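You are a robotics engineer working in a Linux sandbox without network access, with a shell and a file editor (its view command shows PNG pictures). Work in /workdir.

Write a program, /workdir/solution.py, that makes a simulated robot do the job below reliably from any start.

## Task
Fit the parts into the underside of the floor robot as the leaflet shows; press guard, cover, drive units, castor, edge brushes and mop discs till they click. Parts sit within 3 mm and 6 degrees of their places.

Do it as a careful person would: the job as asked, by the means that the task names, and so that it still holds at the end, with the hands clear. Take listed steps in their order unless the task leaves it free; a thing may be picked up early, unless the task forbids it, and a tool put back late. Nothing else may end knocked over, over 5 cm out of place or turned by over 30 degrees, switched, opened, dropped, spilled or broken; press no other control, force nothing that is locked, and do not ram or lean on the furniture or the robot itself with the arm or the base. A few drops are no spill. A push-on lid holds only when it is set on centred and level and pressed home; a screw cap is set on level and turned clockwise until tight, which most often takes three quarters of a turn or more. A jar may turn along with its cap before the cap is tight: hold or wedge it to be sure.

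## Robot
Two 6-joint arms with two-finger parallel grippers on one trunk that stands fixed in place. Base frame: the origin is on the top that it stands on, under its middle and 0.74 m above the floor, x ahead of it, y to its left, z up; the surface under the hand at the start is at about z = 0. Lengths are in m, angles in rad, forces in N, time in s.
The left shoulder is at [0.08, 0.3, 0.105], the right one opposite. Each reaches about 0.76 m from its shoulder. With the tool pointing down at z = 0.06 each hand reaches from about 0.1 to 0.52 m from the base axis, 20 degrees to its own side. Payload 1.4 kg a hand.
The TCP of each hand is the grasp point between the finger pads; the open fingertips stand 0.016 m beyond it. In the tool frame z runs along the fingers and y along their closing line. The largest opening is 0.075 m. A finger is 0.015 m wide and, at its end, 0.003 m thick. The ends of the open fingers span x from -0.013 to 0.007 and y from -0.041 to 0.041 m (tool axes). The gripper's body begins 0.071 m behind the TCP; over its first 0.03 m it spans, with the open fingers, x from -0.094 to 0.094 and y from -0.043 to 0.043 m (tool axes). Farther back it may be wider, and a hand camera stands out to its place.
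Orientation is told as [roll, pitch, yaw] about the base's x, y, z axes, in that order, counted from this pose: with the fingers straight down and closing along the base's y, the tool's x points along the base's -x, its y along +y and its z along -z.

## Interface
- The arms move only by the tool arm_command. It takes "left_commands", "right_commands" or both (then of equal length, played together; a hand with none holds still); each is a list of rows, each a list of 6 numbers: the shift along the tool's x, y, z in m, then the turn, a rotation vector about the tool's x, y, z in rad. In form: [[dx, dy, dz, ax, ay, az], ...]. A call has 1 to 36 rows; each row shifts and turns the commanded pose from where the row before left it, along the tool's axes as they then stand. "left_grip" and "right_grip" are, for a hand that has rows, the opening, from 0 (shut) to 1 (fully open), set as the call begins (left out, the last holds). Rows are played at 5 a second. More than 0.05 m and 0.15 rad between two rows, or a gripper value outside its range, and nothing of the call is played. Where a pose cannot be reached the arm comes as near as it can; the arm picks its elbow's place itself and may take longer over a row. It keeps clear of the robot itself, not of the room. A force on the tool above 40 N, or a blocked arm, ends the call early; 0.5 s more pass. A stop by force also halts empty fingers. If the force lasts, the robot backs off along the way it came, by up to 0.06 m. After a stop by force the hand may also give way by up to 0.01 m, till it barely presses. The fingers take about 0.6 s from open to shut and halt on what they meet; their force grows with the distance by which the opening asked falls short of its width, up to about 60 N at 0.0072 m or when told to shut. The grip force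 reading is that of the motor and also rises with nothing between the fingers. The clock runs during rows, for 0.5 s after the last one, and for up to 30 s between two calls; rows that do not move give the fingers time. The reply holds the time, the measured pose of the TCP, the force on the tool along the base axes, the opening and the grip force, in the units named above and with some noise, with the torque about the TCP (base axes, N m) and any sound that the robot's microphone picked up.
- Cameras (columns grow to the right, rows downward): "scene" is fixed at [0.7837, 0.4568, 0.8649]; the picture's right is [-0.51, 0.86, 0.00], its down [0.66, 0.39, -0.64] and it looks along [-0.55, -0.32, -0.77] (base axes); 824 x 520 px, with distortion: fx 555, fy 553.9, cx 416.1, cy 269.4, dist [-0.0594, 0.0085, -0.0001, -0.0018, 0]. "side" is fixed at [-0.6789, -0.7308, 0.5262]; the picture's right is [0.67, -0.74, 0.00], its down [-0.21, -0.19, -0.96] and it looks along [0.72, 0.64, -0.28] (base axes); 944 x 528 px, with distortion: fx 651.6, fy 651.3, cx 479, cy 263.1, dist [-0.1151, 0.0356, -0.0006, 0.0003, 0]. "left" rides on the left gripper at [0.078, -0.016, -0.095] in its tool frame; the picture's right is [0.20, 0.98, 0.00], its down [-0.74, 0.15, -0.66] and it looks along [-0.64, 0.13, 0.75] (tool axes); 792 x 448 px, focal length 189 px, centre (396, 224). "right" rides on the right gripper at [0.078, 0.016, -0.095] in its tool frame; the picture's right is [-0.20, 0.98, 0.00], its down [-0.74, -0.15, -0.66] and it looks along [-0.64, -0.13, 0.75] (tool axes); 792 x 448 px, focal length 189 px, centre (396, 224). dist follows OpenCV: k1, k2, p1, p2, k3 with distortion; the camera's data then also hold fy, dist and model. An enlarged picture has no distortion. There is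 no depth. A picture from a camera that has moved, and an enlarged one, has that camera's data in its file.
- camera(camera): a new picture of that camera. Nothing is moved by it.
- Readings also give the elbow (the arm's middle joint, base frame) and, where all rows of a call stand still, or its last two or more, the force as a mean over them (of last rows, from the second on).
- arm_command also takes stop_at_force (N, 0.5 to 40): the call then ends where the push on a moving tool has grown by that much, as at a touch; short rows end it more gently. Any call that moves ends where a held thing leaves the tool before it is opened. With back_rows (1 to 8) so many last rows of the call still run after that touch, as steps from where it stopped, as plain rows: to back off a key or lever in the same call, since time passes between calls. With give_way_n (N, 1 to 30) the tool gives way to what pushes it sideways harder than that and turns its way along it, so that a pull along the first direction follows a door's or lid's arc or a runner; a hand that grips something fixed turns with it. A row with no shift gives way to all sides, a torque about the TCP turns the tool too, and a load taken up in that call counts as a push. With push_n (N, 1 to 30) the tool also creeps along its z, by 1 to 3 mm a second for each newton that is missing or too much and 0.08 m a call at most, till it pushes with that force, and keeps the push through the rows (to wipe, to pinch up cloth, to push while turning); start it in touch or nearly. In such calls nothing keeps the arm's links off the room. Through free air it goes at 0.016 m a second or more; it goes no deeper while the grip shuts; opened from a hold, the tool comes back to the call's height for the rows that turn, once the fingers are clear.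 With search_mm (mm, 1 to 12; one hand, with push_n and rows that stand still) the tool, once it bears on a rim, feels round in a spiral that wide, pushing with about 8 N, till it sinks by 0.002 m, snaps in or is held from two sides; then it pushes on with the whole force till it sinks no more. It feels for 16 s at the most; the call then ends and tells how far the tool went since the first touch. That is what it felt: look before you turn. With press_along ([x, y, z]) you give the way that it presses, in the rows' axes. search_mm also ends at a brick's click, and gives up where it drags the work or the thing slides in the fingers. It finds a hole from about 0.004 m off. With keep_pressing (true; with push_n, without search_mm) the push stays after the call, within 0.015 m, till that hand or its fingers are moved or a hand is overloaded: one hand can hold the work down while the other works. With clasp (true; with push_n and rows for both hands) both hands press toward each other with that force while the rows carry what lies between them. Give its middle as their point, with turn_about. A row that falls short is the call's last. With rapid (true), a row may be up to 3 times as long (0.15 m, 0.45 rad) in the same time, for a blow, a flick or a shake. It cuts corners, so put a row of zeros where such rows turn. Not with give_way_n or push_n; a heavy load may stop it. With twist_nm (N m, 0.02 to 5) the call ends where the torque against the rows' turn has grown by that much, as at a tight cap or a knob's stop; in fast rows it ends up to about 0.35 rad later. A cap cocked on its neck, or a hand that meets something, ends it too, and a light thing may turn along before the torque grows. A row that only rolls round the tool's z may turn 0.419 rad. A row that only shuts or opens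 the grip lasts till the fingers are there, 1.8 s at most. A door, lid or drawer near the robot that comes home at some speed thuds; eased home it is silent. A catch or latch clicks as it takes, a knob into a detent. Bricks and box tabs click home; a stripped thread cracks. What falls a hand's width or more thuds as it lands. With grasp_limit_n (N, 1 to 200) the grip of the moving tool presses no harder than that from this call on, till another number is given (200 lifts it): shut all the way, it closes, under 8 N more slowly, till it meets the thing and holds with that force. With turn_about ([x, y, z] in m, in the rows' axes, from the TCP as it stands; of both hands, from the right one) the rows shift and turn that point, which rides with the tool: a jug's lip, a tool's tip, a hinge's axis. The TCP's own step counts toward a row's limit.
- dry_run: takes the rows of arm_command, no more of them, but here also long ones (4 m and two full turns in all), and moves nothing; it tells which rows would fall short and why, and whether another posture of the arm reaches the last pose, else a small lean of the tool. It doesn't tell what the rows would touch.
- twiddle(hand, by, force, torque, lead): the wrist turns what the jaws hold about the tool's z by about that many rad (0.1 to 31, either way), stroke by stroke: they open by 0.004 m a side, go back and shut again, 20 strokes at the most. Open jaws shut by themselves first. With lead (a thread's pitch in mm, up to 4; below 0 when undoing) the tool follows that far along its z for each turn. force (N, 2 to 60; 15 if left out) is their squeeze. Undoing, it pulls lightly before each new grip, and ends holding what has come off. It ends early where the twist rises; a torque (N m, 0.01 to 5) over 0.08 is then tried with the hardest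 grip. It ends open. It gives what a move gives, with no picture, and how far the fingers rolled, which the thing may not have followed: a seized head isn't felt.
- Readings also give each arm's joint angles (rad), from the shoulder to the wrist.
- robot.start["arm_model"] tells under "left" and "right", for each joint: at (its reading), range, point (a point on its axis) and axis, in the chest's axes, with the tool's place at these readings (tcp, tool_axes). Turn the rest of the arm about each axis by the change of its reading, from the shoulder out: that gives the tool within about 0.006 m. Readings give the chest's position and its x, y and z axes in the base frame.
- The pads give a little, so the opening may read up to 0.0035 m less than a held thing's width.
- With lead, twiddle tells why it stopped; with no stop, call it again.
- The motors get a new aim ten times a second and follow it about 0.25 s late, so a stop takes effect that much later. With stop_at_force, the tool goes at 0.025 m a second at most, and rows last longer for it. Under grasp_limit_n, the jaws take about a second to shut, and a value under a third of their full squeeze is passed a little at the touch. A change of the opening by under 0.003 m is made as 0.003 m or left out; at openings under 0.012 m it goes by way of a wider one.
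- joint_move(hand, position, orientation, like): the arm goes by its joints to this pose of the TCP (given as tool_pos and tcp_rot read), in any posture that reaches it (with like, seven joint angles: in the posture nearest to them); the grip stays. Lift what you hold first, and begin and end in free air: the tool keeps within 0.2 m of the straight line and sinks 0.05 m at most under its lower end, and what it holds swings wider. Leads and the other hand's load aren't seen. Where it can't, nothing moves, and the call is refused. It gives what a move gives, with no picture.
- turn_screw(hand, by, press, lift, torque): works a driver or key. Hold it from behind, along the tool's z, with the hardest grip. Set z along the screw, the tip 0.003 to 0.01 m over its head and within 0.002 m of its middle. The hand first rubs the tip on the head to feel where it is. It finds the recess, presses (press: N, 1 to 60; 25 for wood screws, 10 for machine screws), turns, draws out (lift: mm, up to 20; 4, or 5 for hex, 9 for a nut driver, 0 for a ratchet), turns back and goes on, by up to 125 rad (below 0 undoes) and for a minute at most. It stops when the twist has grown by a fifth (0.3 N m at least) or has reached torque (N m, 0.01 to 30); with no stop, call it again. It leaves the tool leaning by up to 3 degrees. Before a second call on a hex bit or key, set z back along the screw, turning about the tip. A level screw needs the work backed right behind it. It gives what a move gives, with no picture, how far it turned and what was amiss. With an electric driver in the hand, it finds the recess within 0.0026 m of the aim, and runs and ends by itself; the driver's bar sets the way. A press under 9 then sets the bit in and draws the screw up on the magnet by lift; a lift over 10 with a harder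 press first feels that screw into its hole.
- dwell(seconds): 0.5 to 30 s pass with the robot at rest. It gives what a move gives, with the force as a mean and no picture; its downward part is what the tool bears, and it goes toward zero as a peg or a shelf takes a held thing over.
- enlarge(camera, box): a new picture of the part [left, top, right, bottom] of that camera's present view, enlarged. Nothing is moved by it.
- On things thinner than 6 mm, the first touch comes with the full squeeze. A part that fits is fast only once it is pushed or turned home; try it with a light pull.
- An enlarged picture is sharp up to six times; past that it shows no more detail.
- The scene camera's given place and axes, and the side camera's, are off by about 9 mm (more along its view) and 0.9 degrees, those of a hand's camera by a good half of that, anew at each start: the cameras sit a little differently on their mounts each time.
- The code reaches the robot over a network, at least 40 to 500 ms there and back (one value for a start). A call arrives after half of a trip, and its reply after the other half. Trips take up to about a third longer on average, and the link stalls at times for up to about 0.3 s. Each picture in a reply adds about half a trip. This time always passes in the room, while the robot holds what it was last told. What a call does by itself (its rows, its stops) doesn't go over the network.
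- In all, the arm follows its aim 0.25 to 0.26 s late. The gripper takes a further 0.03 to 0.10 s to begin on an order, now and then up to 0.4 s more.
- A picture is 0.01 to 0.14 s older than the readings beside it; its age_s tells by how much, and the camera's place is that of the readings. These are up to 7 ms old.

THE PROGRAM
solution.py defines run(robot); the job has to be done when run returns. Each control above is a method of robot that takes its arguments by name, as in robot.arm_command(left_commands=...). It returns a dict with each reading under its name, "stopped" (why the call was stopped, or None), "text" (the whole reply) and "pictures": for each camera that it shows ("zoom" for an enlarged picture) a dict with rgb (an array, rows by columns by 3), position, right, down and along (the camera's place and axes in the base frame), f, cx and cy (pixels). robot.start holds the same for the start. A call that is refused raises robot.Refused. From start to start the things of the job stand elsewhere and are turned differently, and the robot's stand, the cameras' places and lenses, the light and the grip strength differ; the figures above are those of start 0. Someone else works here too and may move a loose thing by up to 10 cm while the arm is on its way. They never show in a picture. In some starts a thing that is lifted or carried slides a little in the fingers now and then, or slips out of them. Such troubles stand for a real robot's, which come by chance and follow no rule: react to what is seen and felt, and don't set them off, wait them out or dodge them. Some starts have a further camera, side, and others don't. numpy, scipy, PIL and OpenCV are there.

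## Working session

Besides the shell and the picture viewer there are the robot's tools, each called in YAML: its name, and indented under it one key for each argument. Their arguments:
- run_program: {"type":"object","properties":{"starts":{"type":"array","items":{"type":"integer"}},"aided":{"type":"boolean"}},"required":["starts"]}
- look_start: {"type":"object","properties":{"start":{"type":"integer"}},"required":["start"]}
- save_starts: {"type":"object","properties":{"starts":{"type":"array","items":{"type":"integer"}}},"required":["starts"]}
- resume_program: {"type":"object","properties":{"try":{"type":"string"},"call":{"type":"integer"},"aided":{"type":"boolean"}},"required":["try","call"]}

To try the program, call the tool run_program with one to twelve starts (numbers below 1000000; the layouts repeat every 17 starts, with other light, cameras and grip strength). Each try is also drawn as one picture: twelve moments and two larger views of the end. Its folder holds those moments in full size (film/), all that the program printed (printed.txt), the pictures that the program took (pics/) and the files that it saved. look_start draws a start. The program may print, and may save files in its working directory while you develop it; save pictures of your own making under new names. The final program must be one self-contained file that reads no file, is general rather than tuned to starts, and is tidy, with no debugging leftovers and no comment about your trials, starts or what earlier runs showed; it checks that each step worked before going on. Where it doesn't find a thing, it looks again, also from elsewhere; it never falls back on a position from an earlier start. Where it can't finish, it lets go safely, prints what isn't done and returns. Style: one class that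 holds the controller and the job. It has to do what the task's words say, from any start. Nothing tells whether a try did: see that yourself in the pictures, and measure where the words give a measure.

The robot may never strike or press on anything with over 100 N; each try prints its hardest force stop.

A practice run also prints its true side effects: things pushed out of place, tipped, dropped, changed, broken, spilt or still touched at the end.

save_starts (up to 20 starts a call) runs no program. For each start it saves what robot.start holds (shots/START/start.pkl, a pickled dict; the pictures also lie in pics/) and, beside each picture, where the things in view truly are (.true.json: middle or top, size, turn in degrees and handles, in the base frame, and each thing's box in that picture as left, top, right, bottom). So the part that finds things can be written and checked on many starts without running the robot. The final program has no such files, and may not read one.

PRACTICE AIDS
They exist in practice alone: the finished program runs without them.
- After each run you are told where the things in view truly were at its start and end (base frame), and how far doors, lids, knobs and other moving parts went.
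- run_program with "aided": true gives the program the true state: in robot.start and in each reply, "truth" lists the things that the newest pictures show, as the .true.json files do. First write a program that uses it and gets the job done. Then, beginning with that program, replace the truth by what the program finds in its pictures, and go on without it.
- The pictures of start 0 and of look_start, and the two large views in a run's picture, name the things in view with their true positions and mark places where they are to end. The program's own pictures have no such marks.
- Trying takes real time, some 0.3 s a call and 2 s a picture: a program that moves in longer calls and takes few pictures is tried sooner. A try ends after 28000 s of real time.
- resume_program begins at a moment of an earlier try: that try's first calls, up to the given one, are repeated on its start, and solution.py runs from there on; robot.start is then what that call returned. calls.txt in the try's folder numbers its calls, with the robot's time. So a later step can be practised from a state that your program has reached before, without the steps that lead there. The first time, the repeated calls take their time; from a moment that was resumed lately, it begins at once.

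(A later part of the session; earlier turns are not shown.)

run_program:
  starts: [272,273,274,275,276,277,278,279,280,281,282,283]

```text
start 272: the program ran to its end; ended at 1648 s after 792 calls; force stops 0; side effects: none; picture: runs/039_start272/film.png
truly, at the start (base frame, m): floor robot middle [0.343, 0.17, 0.049], turned -90.0 degrees; brush roller middle [0.455, 0.416, 0.028], turned 101.0 degrees; battery pack middle [0.292, 0.421, 0.028], turned 178.0 degrees; dust box middle [0.33, -0.04, 0.029], turned -90.0 degrees; filter cassette middle [0.485, -0.18, 0.022], turned -17.0 degrees; roller guard middle [0.375, 0.44, 0.019], turned -90.0 degrees; battery cover middle [0.195, 0.39, 0.018], turned 149.0 degrees; drive unit middle [0.435, -0.02, 0.039], turned -90.0 degrees; edge brush middle [0.287, 0.5, 0.023], turned -90.0 degrees; mop disc middle [0.144, -0.072, 0.011], turned -118.0 degrees; drive unit middle [0.427, -0.09, 0.026], turned 44.0 degrees; edge brush middle [0.207, 0.534, 0.023], turned -81.0 degrees; mop disc middle [0.256, -0.038, 0.023], turned -6.0 degrees; ball castor middle [0.382, -0.191, 0.026], turned -141.0 degrees; floor robot board middle [0.335, 0.17, 0.006], turned -90.0 degrees; floor robot leaflet middle [0.612, 0.173, 0.133], turned -91.0 degrees
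truly, at the end (base frame, m): floor robot middle [0.343, 0.17, 0.049], turned -90.0 degrees; brush roller middle [0.341, 0.17, 0.076], turned -90.0 degrees; battery pack middle [0.411, 0.17, 0.066], turned -90.0 degrees; dust box middle [0.264, 0.171, 0.067], turned -90.0 degrees; filter cassette middle [0.263, 0.17, 0.084], turned 90.0 degrees; roller guard middle [0.341, 0.17, 0.081], turned 90.0 degrees; battery cover middle [0.411, 0.17, 0.08], turned 90.0 degrees; drive unit middle [0.339, 0.278, 0.077], turned -90.0 degrees; edge brush middle [0.424, 0.093, 0.085], turned -165.0 degrees; mop disc middle [0.261, 0.239, 0.085], turned -178.0 degrees; drive unit middle [0.339, 0.062, 0.077], turned -90.0 degrees; edge brush middle [0.418, 0.253, 0.085], turned -80.0 degrees; mop disc middle [0.261, 0.101, 0.085], turned 9.0 degrees; ball castor middle [0.459, 0.17, 0.073], turned -175.0 degrees; floor robot board middle [0.335, 0.17, 0.006], turned -90.0 degrees
Trying again: the left arm was stopped on its way.
Trying again: the drive unit is not where it was.
Trying again: the right arm was stopped on its way.
All parts are fitted.
real 1575

start 273: the program ran to its end; ended at 2590 s after 997 calls; force stops 0; side effects: none; picture: runs/039_start273/film.png
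truly, at the start (base frame, m): floor robot middle [0.337, -0.132, 0.049], turned -91.0 degrees; brush roller middle [0.5, 0.19, 0.025], turned -109.0 degrees; battery pack middle [0.297, 0.083, 0.028], turned -91.0 degrees; dust box middle [0.334, -0.329, 0.029], turned -179.0 degrees; filter cassette middle [0.454, -0.394, 0.022], turned -27.0 degrees; roller guard middle [0.373, 0.137, 0.019], turned -91.0 degrees; battery cover middle [0.167, 0.085, 0.017], turned 18.0 degrees; drive unit middle [0.426, -0.324, 0.039], turned -91.0 degrees; edge brush middle [0.293, 0.221, 0.023], turned -118.0 degrees; mop disc middle [0.223, -0.467, 0.023], turned -178.0 degrees; drive unit middle [0.495, -0.511, 0.024], turned -9.0 degrees; edge brush middle [0.186, 0.249, 0.023], turned 122.0 degrees; mop disc middle [0.137, -0.443, 0.011], turned 72.0 degrees; ball castor middle [0.309, -0.425, 0.026], turned 59.0 degrees; grey goods tray middle [0.082, -0.43, -0.099], turned -90.0 degrees; scrubbing disc middle [-0.013, -0.44, -0.212], turned -90.0 degrees
truly, at the end (base frame, m): floor robot middle [0.337, -0.132, 0.049], turned -91.0 degrees; brush roller middle [0.335, -0.132, 0.076], turned -91.0 degrees; battery pack middle [0.405, -0.133, 0.066], turned -91.0 degrees; dust box middle [0.256, -0.131, 0.067], turned -91.0 degrees; filter cassette middle [0.256, -0.132, 0.084], turned 89.0 degrees; roller guard middle [0.335, -0.132, 0.081], turned -91.0 degrees; battery cover middle [0.405, -0.133, 0.08], turned -91.0 degrees; drive unit middle [0.331, -0.24, 0.077], turned -91.0 degrees; edge brush middle [0.417, -0.21, 0.085], turned -165.0 degrees; mop disc middle [0.254, -0.2, 0.085], turned -105.0 degrees; drive unit middle [0.334, -0.024, 0.077], turned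 -91.0 degrees; edge brush middle [0.428, -0.053, 0.085], turned 63.0 degrees; mop disc middle [0.256, -0.062, 0.085], turned 116.0 degrees; ball castor middle [0.453, -0.134, 0.073], turned -36.0 degrees; grey goods tray middle [0.082, -0.43, -0.099], turned -90.0 degrees
truly, parts that move: teal card box right side turns from 90 (shut) to 0 (open) degrees: 0 at the start, 0 to 0 on the way, 0 at the end; teal card box right back ear turns from 90 (shut) to 0 (open) degrees: 0 at the start, 0 to 0 on the way, 0 at the end; teal card box right lid wing turns from 90 (shut) to 0 (open) degrees: 0 at the start, 0 to 0 on the way, 0 at the end; teal card box right front ear turns from 90 (shut) to 0 (open) degrees: -0 at the start, -0 to -0 on the way, -0 at the end
Trying again: the drive unit is not where it was.
Trying again: the castor is not where it was.
All parts are fitted.
real 1987

start 274: the program ran to its end; ended at 1416 s after 742 calls; force stops 0; side effects: none; picture: runs/039_start274/film.png
truly, at the start (base frame, m): floor robot middle [0.342, -0.017, 0.049], turned 95.0 degrees; brush roller middle [0.45, 0.24, 0.028], turned -90.0 degrees; battery pack middle [0.3, 0.185, 0.028], turned -90.0 degrees; dust box middle [0.33, -0.24, 0.029], turned -90.0 degrees; filter cassette middle [0.428, -0.411, 0.022], turned -55.0 degrees; roller guard middle [0.375, 0.24, 0.019], turned -90.0 degrees; battery cover middle [0.03, 0.135, 0.006], turned -140.0 degrees; drive unit middle [0.435, -0.22, 0.039], turned -90.0 degrees; edge brush middle [0.287, 0.27, 0.023], turned -4.0 degrees; mop disc middle [0.182, -0.225, 0.023], turned -99.0 degrees; drive unit middle [0.414, -0.292, 0.026], turned 30.0 degrees; edge brush middle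 [0.195, 0.346, 0.023], turned 104.0 degrees; mop disc middle [0.213, -0.342, 0.023], turned -123.0 degrees; ball castor middle [0.326, -0.503, 0.014], turned 74.0 degrees; floor robot board middle [0.335, -0.03, 0.006], turned -90.0 degrees; floor robot leaflet middle [0.605, -0.03, 0.133], turned -90.0 degrees
truly, at the end (base frame, m): floor robot middle [0.342, -0.017, 0.049], turned 95.0 degrees; brush roller middle [0.344, -0.017, 0.076], turned 94.0 degrees; battery pack middle [0.274, -0.022, 0.066], turned -85.0 degrees; dust box middle [0.422, -0.01, 0.067], turned -85.0 degrees; filter cassette middle [0.422, -0.011, 0.084], turned 94.0 degrees; roller guard middle [0.344, -0.017, 0.081], turned -86.0 degrees; battery cover middle [0.274, -0.022, 0.08], turned -85.0 degrees; drive unit middle [0.355, -0.124, 0.077], turned -85.0 degrees; edge brush middle [0.26, -0.112, 0.085], turned -57.0 degrees; mop disc middle [0.429, -0.079, 0.085], turned 54.0 degrees; drive unit middle [0.337, 0.091, 0.077], turned -86.0 degrees; edge brush middle [0.251, 0.053, 0.085], turned -11.0 degrees; mop disc middle [0.418, 0.058, 0.085], turned -11.0 degrees
All parts are fitted.
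real 1441

start 275: the program ran to its end; ended at 1662 s after 799 calls; force stops 0; side effects: none; picture: runs/039_start275/film.png
truly, at the start (base frame, m): floor robot middle [0.343, 0.17, 0.049], turned -90.0 degrees; brush roller middle [0.505, 0.442, 0.025], turned -155.0 degrees; battery pack middle [0.3, 0.385, 0.028], turned -90.0 degrees; dust box middle [0.33, -0.04, 0.029], turned -90.0 degrees; filter cassette middle [0.345, -0.147, 0.022], turned -157.0 degrees; roller guard middle [0.375, 0.44, 0.019], turned -90.0 degrees; battery cover middle [0.207, 0.362, 0.018], turned -163.0 degrees; drive unit middle [0.435, -0.02, 0.039], turned -90.0 degrees; edge brush middle [0.306, 0.521, 0.023], turned 83.0 degrees; mop disc middle [0.199, -0.17, 0.023], turned 79.0 degrees; drive unit middle [0.414, -0.218, 0.026], turned -94.0 degrees; edge brush middle [0.187, 0.51, 0.023], turned -169.0 degrees; mop disc middle [0.123, -0.046, 0.011], turned 61.0 degrees; ball castor middle [0.487, -0.131, 0.026], turned 67.0 degrees; floor robot board middle [0.335, 0.17, 0.006], turned -90.0 degrees; floor robot leaflet middle [0.605, 0.17, 0.133], turned -90.0 degrees
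truly, at the end (base frame, m): floor robot middle [0.343, 0.17, 0.049], turned -90.0 degrees; brush roller middle [0.341, 0.171, 0.076], turned -90.0 degrees; battery pack middle [0.41, 0.171, 0.066], turned -90.0 degrees; dust box middle [0.262, 0.17, 0.067], turned -90.0 degrees; filter cassette middle [0.263, 0.169, 0.084], turned -90.0 degrees; roller guard middle [0.341, 0.17, 0.081], turned -90.0 degrees; battery cover middle [0.411, 0.17, 0.08], turned -90.0 degrees; drive unit middle [0.339, 0.062, 0.077], turned -90.0 degrees; edge brush middle [0.42, 0.25, 0.085], turned -54.0 degrees; mop disc middle [0.261, 0.239, 0.085], turned 138.0 degrees; drive unit middle [0.339, 0.278, 0.077], turned -90.0 degrees; edge brush middle [0.419, 0.089, 0.085], turned -110.0 degrees; mop disc middle [0.261, 0.101, 0.085], turned 90.0 degrees; ball castor middle [0.459, 0.17, 0.073], turned 120.0 degrees; floor robot board middle [0.335, 0.17, 0.006], turned -90.0 degrees
Trying again: the fingers do not get around the drive unit.
All parts are fitted.
real 1590

start 276: the program ran to its end; ended at 2020 s after 923 calls; force stops 0; side effects: none; picture: runs/039_start276/film.png
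truly, at the start (base frame, m): floor robot middle [0.339, 0.09, 0.049], turned -90.0 degrees; brush roller middle [0.444, 0.361, 0.028], turned -90.0 degrees; battery pack middle [0.295, 0.305, 0.028], turned -90.0 degrees; dust box middle [0.327, -0.12, 0.029], turned -90.0 degrees; filter cassette middle [0.385, -0.209, 0.022], turned -96.0 degrees; roller guard middle [0.367, 0.402, 0.019], turned 86.0 degrees; battery cover middle [0.02, 0.159, 0.006], turned -113.0 degrees; drive unit middle [0.432, -0.099, 0.039], turned -90.0 degrees; edge brush middle [0.286, 0.436, 0.023], turned 77.0 degrees; mop disc middle [0.143, -0.219, 0.011], turned -110.0 degrees; drive unit middle [0.466, -0.151, 0.026], turned 74.0 degrees; edge brush middle [0.175, 0.46, 0.023], turned -58.0 degrees; mop disc middle [0.24, -0.138, 0.023], turned 76.0 degrees; ball castor middle [0.508, -0.345, 0.014], turned -71.0 degrees; floor robot board middle [0.331, 0.09, 0.006], turned -90.0 degrees; floor robot leaflet middle [0.605, 0.07, 0.133], turned -90.0 degrees
truly, at the end (base frame, m): floor robot middle [0.339, 0.09, 0.049], turned -90.0 degrees; brush roller middle [0.337, 0.091, 0.076], turned -90.0 degrees; battery pack middle [0.407, 0.091, 0.066], turned -90.0 degrees; dust box middle [0.259, 0.089, 0.067], turned -90.0 degrees; filter cassette middle [0.258, 0.089, 0.084], turned -89.0 degrees; roller guard middle [0.337, 0.09, 0.081], turned 90.0 degrees; battery cover middle [0.407, 0.091, 0.08], turned -90.0 degrees; drive unit middle [0.336, -0.018, 0.077], turned -90.0 degrees; edge brush middle [0.423, -0.001, 0.085], turned 0.0 degrees; mop disc middle [0.257, 0.159, 0.085], turned -52.0 degrees; drive unit middle [0.334, 0.198, 0.077], turned 90.0 degrees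; edge brush middle [0.415, 0.171, 0.085], turned -60.0 degrees; mop disc middle [0.258, 0.021, 0.085], turned 88.0 degrees; ball castor middle [0.455, 0.091, 0.073], turned -93.0 degrees
Trying again: the left arm was stopped on its way.
Trying again: the fingers do not get around the drive unit.
Trying again: the fingers do not get around the drive unit.
Trying again: the castor is not held as it should be.
All parts are fitted.
real 1571

start 277: the program ran to its end; ended at 1592 s after 762 calls; force stops 0; side effects: none; picture: runs/039_start277/film.png
truly, at the start (base frame, m): floor robot middle [0.343, -0.23, 0.049], turned -90.0 degrees; brush roller middle [0.45, 0.04, 0.028], turned -90.0 degrees; battery pack middle [0.29, 0.014, 0.028], turned 12.0 degrees; dust box middle [0.361, -0.416, 0.029], turned 90.0 degrees; filter cassette middle [0.376, -0.502, 0.022], turned -109.0 degrees; roller guard middle [0.374, 0.078, 0.019], turned 95.0 degrees; battery cover middle [0.165, -0.007, 0.016], turned -17.0 degrees; drive unit middle [0.435, -0.42, 0.039], turned -90.0 degrees; edge brush middle [0.287, 0.1, 0.023], turned -90.0 degrees; mop disc middle [0.128, -0.479, 0.011], turned 54.0 degrees; drive unit middle [0.322, -0.625, 0.026], turned -87.0 degrees; edge brush middle [0.136, 0.093, 0.011], turned 149.0 degrees; mop disc middle [0.223, -0.474, 0.023], turned -40.0 degrees; ball castor middle [0.61, -0.57, 0.014], turned -3.0 degrees; floor robot board middle [0.335, -0.23, 0.006], turned -90.0 degrees; floor robot leaflet middle [0.605, -0.23, 0.133], turned -90.0 degrees
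truly, at the end (base frame, m): floor robot middle [0.343, -0.23, 0.049], turned -90.0 degrees; brush roller middle [0.341, -0.23, 0.076], turned -90.0 degrees; battery pack middle [0.411, -0.23, 0.066], turned -90.0 degrees; dust box middle [0.262, -0.231, 0.067], turned -90.0 degrees; filter cassette middle [0.263, -0.23, 0.084], turned 89.0 degrees; roller guard middle [0.341, -0.23, 0.081], turned 90.0 degrees; battery cover middle [0.411, -0.23, 0.08], turned -90.0 degrees; drive unit middle [0.339, -0.338, 0.077], turned -90.0 degrees; edge brush middle [0.427, -0.154, 0.085], turned 6.0 degrees; mop disc middle [0.261, -0.161, 0.085], turned 177.0 degrees; drive unit middle [0.339, -0.122, 0.077], turned 90.0 degrees; edge brush middle [0.433, -0.317, 0.085], turned 63.0 degrees; mop disc middle [0.261, -0.299, 0.085], turned 39.0 degrees; ball castor middle [0.459, -0.23, 0.073], turned -14.0 degrees; floor robot board middle [0.335, -0.23, 0.006], turned -90.0 degrees
Trying again: the roller guard is not where it was.
All parts are fitted.
real 1580

start 278: the program ran to its end; ended at 1933 s after 886 calls; force stops 0; side effects: none; picture: runs/039_start278/film.png
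truly, at the start (base frame, m): floor robot middle [0.342, 0.193, 0.049], turned -90.0 degrees; brush roller middle [0.498, 0.512, 0.026], turned -58.0 degrees; battery pack middle [0.302, 0.43, 0.028], turned 77.0 degrees; dust box middle [0.33, -0.017, 0.029], turned -90.0 degrees; filter cassette middle [0.359, -0.139, 0.022], turned 104.0 degrees; roller guard middle [0.373, 0.463, 0.019], turned -90.0 degrees; battery cover middle [0.133, 0.429, 0.012], turned -26.0 degrees; drive unit middle [0.458, 0.013, 0.026], turned 58.0 degrees; edge brush middle [0.285, 0.523, 0.023], turned -90.0 degrees; mop disc middle [0.141, -0.033, 0.011], turned 106.0 degrees; drive unit middle [0.485, -0.159, 0.026], turned -50.0 degrees; edge brush middle [0.15, 0.54, 0.013], turned 8.0 degrees; mop disc middle [0.165, -0.154, 0.019], turned -110.0 degrees; ball castor middle [0.298, -0.091, 0.026], turned 77.0 degrees; teal card box right front ear middle [-0.027, 0.363, -0.103], turned to -0.0 degrees (shut 90.0, open 0.0)
truly, at the end (base frame, m): floor robot middle [0.342, 0.193, 0.049], turned -90.0 degrees; brush roller middle [0.34, 0.193, 0.076], turned -90.0 degrees; battery pack middle [0.409, 0.193, 0.066], turned 90.0 degrees; dust box middle [0.262, 0.193, 0.067], turned -90.0 degrees; filter cassette middle [0.262, 0.192, 0.084], turned 90.0 degrees; roller guard middle [0.34, 0.193, 0.081], turned -90.0 degrees; battery cover middle [0.41, 0.193, 0.08], turned 90.0 degrees; drive unit middle [0.337, 0.301, 0.077], turned 90.0 degrees; edge brush middle [0.422, 0.116, 0.085], turned -153.0 degrees; mop disc middle [0.26, 0.123, 0.085], turned 32.0 degrees; drive unit middle [0.338, 0.085, 0.077], turned -90.0 degrees; edge brush middle [0.423, 0.285, 0.085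], turned -168.0 degrees; mop disc middle [0.259, 0.261, 0.085], turned -20.0 degrees; ball castor middle [0.458, 0.194, 0.073], turned 92.0 degrees; floor robot board middle [0.334, 0.193, 0.006], turned -90.0 degrees
truly, parts that move: teal card box right front ear turns from 90 (shut) to 0 (open) degrees: -0 at the start, -0 to -0 on the way, -0 at the end; teal card box right side turns from 90 (shut) to 0 (open) degrees: 0 at the start, 0 to 0 on the way, 0 at the end; teal card box right back ear turns from 90 (shut) to 0 (open) degrees: 0 at the start, 0 to 0 on the way, 0 at the end
Trying again: the drive unit is not held as it should be.
Trying again: the fingers do not get around the drive unit.
All parts are fitted.
real 1803

start 279: the program ran to its end; ended at 2070 s after 905 calls; force stops 0; side effects: none; picture: runs/039_start279/film.png
truly, at the start (base frame, m): floor robot middle [0.343, -0.23, 0.049], turned -90.0 degrees; brush roller middle [0.465, 0.099, 0.028], turned -63.0 degrees; battery pack middle [0.3, -0.015, 0.028], turned -90.0 degrees; dust box middle [0.33, -0.44, 0.029], turned -90.0 degrees; filter cassette middle [0.316, -0.626, 0.02], turned 25.0 degrees; roller guard middle [0.375, 0.04, 0.019], turned -90.0 degrees; battery cover middle [0.135, -0.03, 0.012], turned 32.0 degrees; drive unit middle [0.401, -0.436, 0.026], turned -171.0 degrees; edge brush middle [0.287, 0.1, 0.023], turned -90.0 degrees; mop disc middle [0.129, -0.487, 0.011], turned 80.0 degrees; drive unit middle [0.511, -0.489, 0.022], turned 0.0 degrees; edge brush middle [0.132, 0.119, 0.011], turned -35.0 degrees; mop disc middle [0.224, -0.506, 0.023], turned -47.0 degrees; ball castor middle [0.433, -0.599, 0.026], turned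 -7.0 degrees; floor robot board middle [0.335, -0.23, 0.006], turned -90.0 degrees; floor robot leaflet middle [0.605, -0.23, 0.133], turned -90.0 degrees
truly, at the end (base frame, m): floor robot middle [0.343, -0.23, 0.049], turned -90.0 degrees; brush roller middle [0.341, -0.23, 0.076], turned -90.0 degrees; battery pack middle [0.411, -0.231, 0.066], turned 90.0 degrees; dust box middle [0.263, -0.23, 0.067], turned 90.0 degrees; filter cassette middle [0.263, -0.23, 0.084], turned 90.0 degrees; roller guard middle [0.341, -0.23, 0.081], turned -90.0 degrees; battery cover middle [0.411, -0.23, 0.08], turned -90.0 degrees; drive unit middle [0.339, -0.338, 0.077], turned 90.0 degrees; edge brush middle [0.419, -0.142, 0.085], turned -122.0 degrees; mop disc middle [0.261, -0.161, 0.085], turned -175.0 degrees; drive unit middle [0.339, -0.122, 0.077], turned 91.0 degrees; edge brush middle [0.422, -0.307, 0.085], turned -150.0 degrees; mop disc middle [0.261, -0.299, 0.085], turned -29.0 degrees; ball castor middle [0.459, -0.23, 0.073], turned 147.0 degrees; floor robot board middle [0.335, -0.23, 0.006], turned -90.0 degrees
Trying again: the drive unit cannot be brought to its place as it lies.
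All parts are fitted.
real 1812

start 280: the program ran to its end; ended at 11679 s after 3804 calls; force stops 0; side effects: none; picture: runs/039_start280/film.png
truly, at the start (base frame, m): floor robot middle [0.343, -0.13, 0.049], turned -90.0 degrees; brush roller middle [0.486, 0.168, 0.027], turned 127.0 degrees; battery pack middle [0.297, 0.118, 0.028], turned -173.0 degrees; dust box middle [0.33, -0.34, 0.029], turned -90.0 degrees; filter cassette middle [0.338, -0.513, 0.022], turned -16.0 degrees; roller guard middle [0.383, 0.182, 0.019], turned 92.0 degrees; battery cover middle [0.166, 0.137, 0.016], turned 46.0 degrees; drive unit middle [0.42, -0.324, 0.026], turned -8.0 degrees; edge brush middle [0.302, 0.219, 0.023], turned 108.0 degrees; mop disc middle [0.235, -0.335, 0.023], turned -90.0 degrees; drive unit middle [0.336, -0.426, 0.026], turned -6.0 degrees; edge brush middle [0.144, -0.008, 0.013], turned -151.0 degrees; mop disc middle [0.187, -0.412, 0.023], turned 169.0 degrees; ball castor middle [0.452, -0.511, 0.026], turned 104.0 degrees; floor robot board middle [0.335, -0.13, 0.006], turned -90.0 degrees
truly, at the end (base frame, m): floor robot middle [0.343, -0.13, 0.049], turned -90.0 degrees; brush roller middle [0.341, -0.13, 0.076], turned -90.0 degrees; battery pack middle [0.411, -0.13, 0.066], turned -90.0 degrees; dust box middle [0.33, -0.34, 0.029], turned -90.0 degrees; filter cassette middle [0.338, -0.513, 0.022], turned -16.0 degrees; roller guard middle [0.341, -0.13, 0.081], turned -90.0 degrees; battery cover middle [0.148, 0.138, 0.03], turned 45.0 degrees; drive unit middle [0.42, -0.324, 0.026], turned -9.0 degrees; edge brush middle [0.302, 0.219, 0.023], turned 108.0 degrees; mop disc middle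 [0.235, -0.335, 0.023], turned -90.0 degrees; drive unit middle [0.336, -0.426, 0.026], turned -7.0 degrees; edge brush middle [0.142, -0.008, 0.013], turned -151.0 degrees; mop disc middle [0.236, -0.453, 0.023], turned 166.0 degrees; ball castor middle [0.451, -0.509, 0.026], turned 114.0 degrees; floor robot board middle [0.335, -0.13, 0.006], turned -90.0 degrees
Trying again: the battery cover is not held as it should be.
Trying again: the battery cover is not held as it should be.
Trying again: the left arm does not get where it should.
Trying again: the left arm does not get where it should.
Trying again: the left arm does not get where it should.
Trying again: the fingers do not get around the battery cover.
Trying again: the battery cover is not where it was.
Trying again: the battery cover cannot be brought to its place as it lies.
Trying again: the battery cover is not held as it should be.
Trying again: the battery cover cannot be brought to its place as it lies.
Trying again: the battery cover is not where it was.
Trying again: the battery cover is not held as it should be.
Trying again: the battery cover is not held as it should be.
Trying again: the battery cover is not held as it should be.
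Trying again: the battery cover is not where it was.
Trying again: the battery cover is not where it was.
Trying again: the right arm does not get where it should.
Trying again: the right arm does not get where it should.
Trying again: the right arm does not get where it should.
Trying again: the right arm does not get where it should.
Trying again: the fingers do not get around the battery cover.
Trying again: the fingers do not get around the battery cover.
Trying again: the right arm does not get where it should.
Trying again: the right arm does not get where it should.
Stopping: the battery cover could not be fitted.
Not fitted: battery cover, drive unit, drive unit, castor, dust box, filter, edge brush, edge brush, mop disc, mop disc.
real 5361

start 281: the program ran to its end; ended at 1727 s after 759 calls; force stops 0; side effects: none; picture: runs/039_start281/film.png
truly, at the start (base frame, m): floor robot middle [0.343, 0.17, 0.049], turned -90.0 degrees; brush roller middle [0.49, 0.524, 0.027], turned -22.0 degrees; battery pack middle [0.3, 0.385, 0.028], turned -90.0 degrees; dust box middle [0.33, -0.04, 0.029], turned -90.0 degrees; filter cassette middle [0.309, -0.198, 0.022], turned -85.0 degrees; roller guard middle [0.375, 0.44, 0.019], turned -90.0 degrees; battery cover middle [0.163, 0.4, 0.015], turned 68.0 degrees; drive unit middle [0.454, -0.052, 0.026], turned -101.0 degrees; edge brush middle [0.303, 0.558, 0.023], turned -96.0 degrees; mop disc middle [0.235, -0.035, 0.023], turned -90.0 degrees; drive unit middle [0.388, -0.09, 0.026], turned 177.0 degrees; edge brush middle [0.157, 0.571, 0.014], turned 174.0 degrees; mop disc middle [0.137, -0.031, 0.011], turned 176.0 degrees; ball castor middle [0.458, -0.168, 0.026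], turned 176.0 degrees
truly, at the end (base frame, m): floor robot middle [0.343, 0.17, 0.049], turned -90.0 degrees; brush roller middle [0.341, 0.17, 0.076], turned -90.0 degrees; battery pack middle [0.411, 0.17, 0.066], turned -90.0 degrees; dust box middle [0.263, 0.17, 0.067], turned -90.0 degrees; filter cassette middle [0.263, 0.17, 0.084], turned 91.0 degrees; roller guard middle [0.341, 0.17, 0.081], turned -90.0 degrees; battery cover middle [0.411, 0.17, 0.08], turned 90.0 degrees; drive unit middle [0.339, 0.062, 0.077], turned 90.0 degrees; edge brush middle [0.427, 0.078, 0.085], turned 11.0 degrees; mop disc middle [0.261, 0.101, 0.085], turned -66.0 degrees; drive unit middle [0.339, 0.278, 0.077], turned 90.0 degrees; edge brush middle [0.428, 0.247, 0.085], turned 16.0 degrees; mop disc middle [0.261, 0.239, 0.085], turned 115.0 degrees; ball castor middle [0.459, 0.17, 0.073], turned -61.0 degrees; floor robot board middle [0.335, 0.17, 0.006], turned -90.0 degrees
Trying again: the drive unit is not where it was.
All parts are fitted.
real 1582

start 282: the program ran to its end; ended at 1554 s after 746 calls; force stops 0; side effects: none; picture: runs/039_start282/film.png
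truly, at the start (base frame, m): floor robot middle [0.343, -0.23, 0.049], turned -90.0 degrees; brush roller middle [0.45, 0.04, 0.028], turned -90.0 degrees; battery pack middle [0.3, -0.015, 0.028], turned -90.0 degrees; dust box middle [0.33, -0.44, 0.029], turned -90.0 degrees; filter cassette middle [0.344, -0.591, 0.022], turned 16.0 degrees; roller guard middle [0.375, 0.04, 0.019], turned -90.0 degrees; battery cover middle [0.072, -0.111, 0.006], turned -47.0 degrees; drive unit middle [0.435, -0.42, 0.039], turned -90.0 degrees; edge brush middle [0.287, 0.1, 0.023], turned -90.0 degrees; mop disc middle [0.197, -0.445, 0.023], turned -150.0 degrees; drive unit middle [0.429, -0.634, 0.023], turned -90.0 degrees; edge brush middle [0.161, 0.095, 0.016], turned -26.0 degrees; mop disc middle [0.222, -0.544, 0.023], turned -36.0 degrees; ball castor middle [0.486, -0.549, 0.026], turned -127.0 degrees; floor robot board middle [0.335, -0.23, 0.006], turned -90.0 degrees
truly, at the end (base frame, m): floor robot middle [0.343, -0.23, 0.049], turned -90.0 degrees; brush roller middle [0.341, -0.23, 0.076], turned -90.0 degrees; battery pack middle [0.41, -0.23, 0.066], turned 90.0 degrees; dust box middle [0.262, -0.23, 0.067], turned 90.0 degrees; filter cassette middle [0.262, -0.23, 0.084], turned 90.0 degrees; roller guard middle [0.341, -0.23, 0.081], turned -90.0 degrees; battery cover middle [0.411, -0.23, 0.08], turned -90.0 degrees; drive unit middle [0.339, -0.338, 0.077], turned -90.0 degrees; edge brush middle [0.424, -0.307, 0.085], turned -165.0 degrees; mop disc middle [0.261, -0.161, 0.085], turned -148.0 degrees; drive unit middle [0.339, -0.122, 0.077], turned 90.0 degrees; edge brush middle [0.425, -0.138, 0.085], turned -172.0 degrees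; mop disc middle [0.261, -0.299, 0.085], turned -3.0 degrees; ball castor middle [0.459, -0.23, 0.073], turned 161.0 degrees; floor robot board middle [0.335, -0.23, 0.006], turned -90.0 degrees
All parts are fitted.
real 1598

start 283: the program ran to its end; ended at 1426 s after 706 calls; force stops 0; side effects: none; picture: runs/039_start283/film.png
truly, at the start (base frame, m): floor robot middle [0.343, 0.17, 0.049], turned -90.0 degrees; brush roller middle [0.503, 0.521, 0.025], turned -61.0 degrees; battery pack middle [0.3, 0.385, 0.028], turned -90.0 degrees; dust box middle [0.337, -0.034, 0.029], turned -81.0 degrees; filter cassette middle [0.345, -0.126, 0.022], turned -52.0 degrees; roller guard middle [0.384, 0.447, 0.019], turned -96.0 degrees; battery cover middle [0.13, 0.066, 0.006], turned 81.0 degrees; drive unit middle [0.435, -0.02, 0.039], turned -90.0 degrees; edge brush middle [0.287, 0.5, 0.023], turned -90.0 degrees; mop disc middle [0.167, -0.031, 0.02], turned 116.0 degrees; drive unit middle [0.362, -0.232, 0.024], turned -90.0 degrees; edge brush middle [0.12, 0.46, 0.011], turned -125.0 degrees; mop disc middle [0.2, -0.146, 0.023], turned 126.0 degrees; ball castor middle [0.442, -0.1, 0.026], turned 127.0 degrees; floor robot board middle [0.335, 0.17, 0.006], turned -90.0 degrees; floor robot leaflet middle [0.609, 0.175, 0.133], turned -91.0 degrees
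truly, at the end (base frame, m): floor robot middle [0.343, 0.17, 0.049], turned -90.0 degrees; brush roller middle [0.341, 0.17, 0.076], turned -90.0 degrees; battery pack middle [0.411, 0.17, 0.066], turned -90.0 degrees; dust box middle [0.264, 0.17, 0.067], turned -90.0 degrees; filter cassette middle [0.264, 0.17, 0.084], turned -90.0 degrees; roller guard middle [0.341, 0.17, 0.081], turned 90.0 degrees; battery cover middle [0.411, 0.17, 0.08], turned 90.0 degrees; drive unit middle [0.339, 0.278, 0.077], turned -90.0 degrees; edge brush middle [0.422, 0.079, 0.085], turned -30.0 degrees; mop disc middle [0.261, 0.101, 0.085], turned 177.0 degrees; drive unit middle [0.339, 0.062, 0.077], turned -90.0 degrees; edge brush middle [0.432, 0.259, 0.085], turned 131.0 degrees; mop disc middle [0.261, 0.239, 0.085], turned -173.0 degrees; ball castor middle [0.459, 0.17, 0.073], turned -19.0 degrees; floor robot board middle [0.335, 0.17, 0.006], turned -90.0 degrees
All parts are fitted.
real 1459
```

```bash
cd /workdir; grep -E "^>>|left the" runs/039_start280/log.txt | grep -v patch | sed 's/  */ /g; s/\. / /g' | cut -c1-160 | sed -n 13,75p
```

```text
>> 149 found brush roller [477 161 7.] 1 0.59
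>> 149 brush roller left grip [ 2 -0 1 16 -0 179.] cost 0.0 total 2.7 from [477 161 2.] tilt 1 to [270 40 12.] tilt 0
>> 174 set down at -2.3
>> 176 brush roller right grip [ 2 -0 1 16 -0 179.] cost 0.0 total 1.1 from [270 40 12.] tilt 0 to seat
>> 218 roller guard left grip [50 -0 4 0 0 0.] cost 9.1 total 27.2 from [373 178 2.] tilt 3 to [270 360 0.] tilt 0
>> 238 set down at -3.9
>> 240 roller guard left grip [ -5 0 1 0 -30 0.] cost 0.0 total 2.7 from [270 360 0.] tilt 0 to seat
>> 295 battery right grip [ -3 0 1 0 -20 0.] cost 0.0 total 1.5 from [284 116 12.] tilt 0 to seat
>> 343 battery cover left grip [ -3 0 1 0 -20 0.] cost 0.0 total 3.9 from [157 133 5.] tilt 16 to [240 80 12.] tilt 0
>> 356 TROUBLE the battery cover is not held as it should be
>> 364 set down at 1.1
>> 502 found battery cover [ 264 -143 71.] 4 0.57
>> 502 battery cover right grip [ -2 0 1 0 -10 0.] cost 0.0 total 1.3 from [ 264 -143 74.] tilt 0 to seat
>> 507 battery cover right grip [ -2 0 1 0 -10 0.] cost 0.0 total 1.3 from [ 259 -131 82.] tilt 4 to seat
>> 521 TROUBLE the battery cover is not held as it should be
>> 716 found battery cover [ 53 364 2.] 13 0.57
>> 716 battery cover left grip [ 29 0 -0 -3 30 -12.] cost 36.9 total 111.1 from [ 53 364 5.] tilt 12 to [240 40 12.] tilt 0
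>> 722 TROUBLE the left arm does not get where it should
>> 728 battery cover left grip [ 29 0 -0 -3 30 -12.] cost 36.9 total 113.2 from [ 53 364 5.] tilt 12 to [240 40 12.] tilt 0
>> 735 battery cover left grip [30 0 2 0 40 0.] cost 45.3 total 136.9 from [ 58 357 0.] tilt 0 to [240 120 12.] tilt 0
>> 741 TROUBLE the left arm does not get where it should
>> 747 battery cover left grip [ 30 -3 -2 11 43 -30.] cost 49.6 total 147.9 from [ 58 357 0.] tilt 0 to [240 80 12.] tilt 0
>> 755 battery cover left grip [ 30 -3 -2 11 43 -30.] cost 40.8 total 122.5 from [ 58 358 16.] tilt 3 to [240 80 12.] tilt 0
>> 761 TROUBLE the left arm does not get where it should
>> 767 battery cover left grip [ 30 -3 -2 11 43 -30.] cost 40.8 total 124.6 from [ 58 358 16.] tilt 3 to [240 80 12.] tilt 0
>> 788 TROUBLE the fingers do not get around the battery cover
>> 794 battery cover left grip [18 1 -1 -5 40 2.] cost 44.0 total 136.3 from [ 58 357 16.] tilt 4 to [240 120 12.] tilt 0
>> 802 TROUBLE the battery cover is not where it was
>> 1432 found battery cover [441 -84 66.] 15 0.57
>> 1432 TROUBLE the battery cover cannot be brought to its place as it lies
>> 2038 found battery cover [ 269 -148 84.] 4 0.57
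>> 2038 battery cover right grip [ -3 0 1 0 -20 0.] cost 0.0 total 1.6 from [ 269 -148 84.] tilt 4 to seat
>> 2044 battery cover right grip [ -3 0 1 0 -20 0.] cost 0.0 total 1.8 from [ 258 -135 81.] tilt 4 to seat
>> 2060 TROUBLE the battery cover is not held as it should be
>> 2694 found battery cover [ 237 -140 66.] 11 0.57
>> 2694 TROUBLE the battery cover cannot be brought to its place as it lies
>> 2719 found battery cover [ 231 -140 70.] 5 0.57
>> 2719 battery cover right grip [ -3 0 1 0 -20 0.] cost 0.0 total 1.8 from [ 231 -140 77.] tilt 5 to seat
>> 2726 TROUBLE the battery cover is not where it was
>> 2751 found battery cover [ 234 -141 68.] 2 0.57
>> 2751 battery cover right grip [ 5 0 1 0 30 0.] cost 0.0 total 2.0 from [ 234 -141 75.] tilt 2 to seat
>> 2767 TROUBLE the battery cover is not held as it should be
>> 2781 found battery cover [ 246 -132 77.] 31 0.57
>> 2781 battery cover right grip [ -5 0 1 0 -30 0.] cost 0.0 total 2.3 from [ 246 -132 77.] tilt 31 to seat
>> 2786 battery cover right grip [ -3 0 1 0 -20 0.] cost 0.0 total 1.5 from [ 217 -132 77.] tilt 29 to seat
>> 2805 TROUBLE the battery cover is not held as it should be
>> 2818 found battery cover [ 246 -132 79.] 31 0.57
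>> 2818 battery cover right grip [ -5 0 1 0 -30 0.] cost 0.0 total 2.0 from [ 246 -132 79.] tilt 31 to seat
>> 2834 TROUBLE the battery cover is not held as it should be
>> 3116 found battery cover [ 415 -199 70.] 23 0.57
>> 3116 battery cover right grip [-32 3 1 -5 -41 -15.] cost 3.4 total 9.9 from [ 415 -199 70.] tilt 23 to [240 80 12.] tilt 0
>> 3121 TROUBLE the battery cover is not where it was
>> 3143 found battery cover [ 315 -247 67.] 6 0.57
>> 3143 battery cover right grip [-28 -0 3 0 -20 0.] cost 4.5 total 12.1 from [ 315 -247 67.] tilt 6 to [ 390 -440 12.] tilt 0
>> 3155 TROUBLE the battery cover is not where it was
>> 3628 found battery cover [ 32 -358 9.] 2 0.57
>> 3628 battery cover right grip [-29 3 -1 -44 17 144.] cost 30.0 total 88.9 from [ 32 -358 9.] tilt 2 to [240 40 12.] tilt 0
>> 3633 TROUBLE the right arm does not get where it should
>> 3638 battery cover right grip [-29 3 -1 -44 17 144.] cost 30.0 total 91.0 from [ 32 -358 9.] tilt 2 to [240 40 12.] tilt 0
>> 3645 TROUBLE the right arm does not get where it should
>> 3650 battery cover right grip [-29 2 -0 -43 4 148.] cost 30.2 total 92.8 from [ 32 -358 9.] tilt 2 to [240 40 12.] tilt 0
>> 3656 TROUBLE the right arm does not get where it should
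>> 3663 battery cover right grip [-29 3 -1 -44 17 144.] cost 30.0 total 94.5 from [ 32 -358 9.] tilt 2 to [240 40 12.] tilt 0
```

```bash
cd /workdir; grep -h "set down at" runs/039*/log.txt | awk '{print $NF}' | sort -n | tr '\n' ' '
```

```text
-3.9 -3.3 -3.2 -3.0 -2.5 -2.3 -2.2 -2.0 -1.8 -1.6 -1.5 -1.4 -1.4 -1.3 -1.3 -1.3 -1.2 -1.1 -1.1 -1.0 -0.9 -0.8 -0.7 -0.4 -0.4 -0.4 -0.4 -0.3 -0.2 -0.0 0.0 0.1 0.1 0.2 0.2 0.5 0.6 0.8 0.8 0.9 0.9 0.9 1.1 1.2 1.6 1.6 1.9 2.0 2.2 2.4 2.4 2.5 2.6 3.2 4.3 5.0 
```

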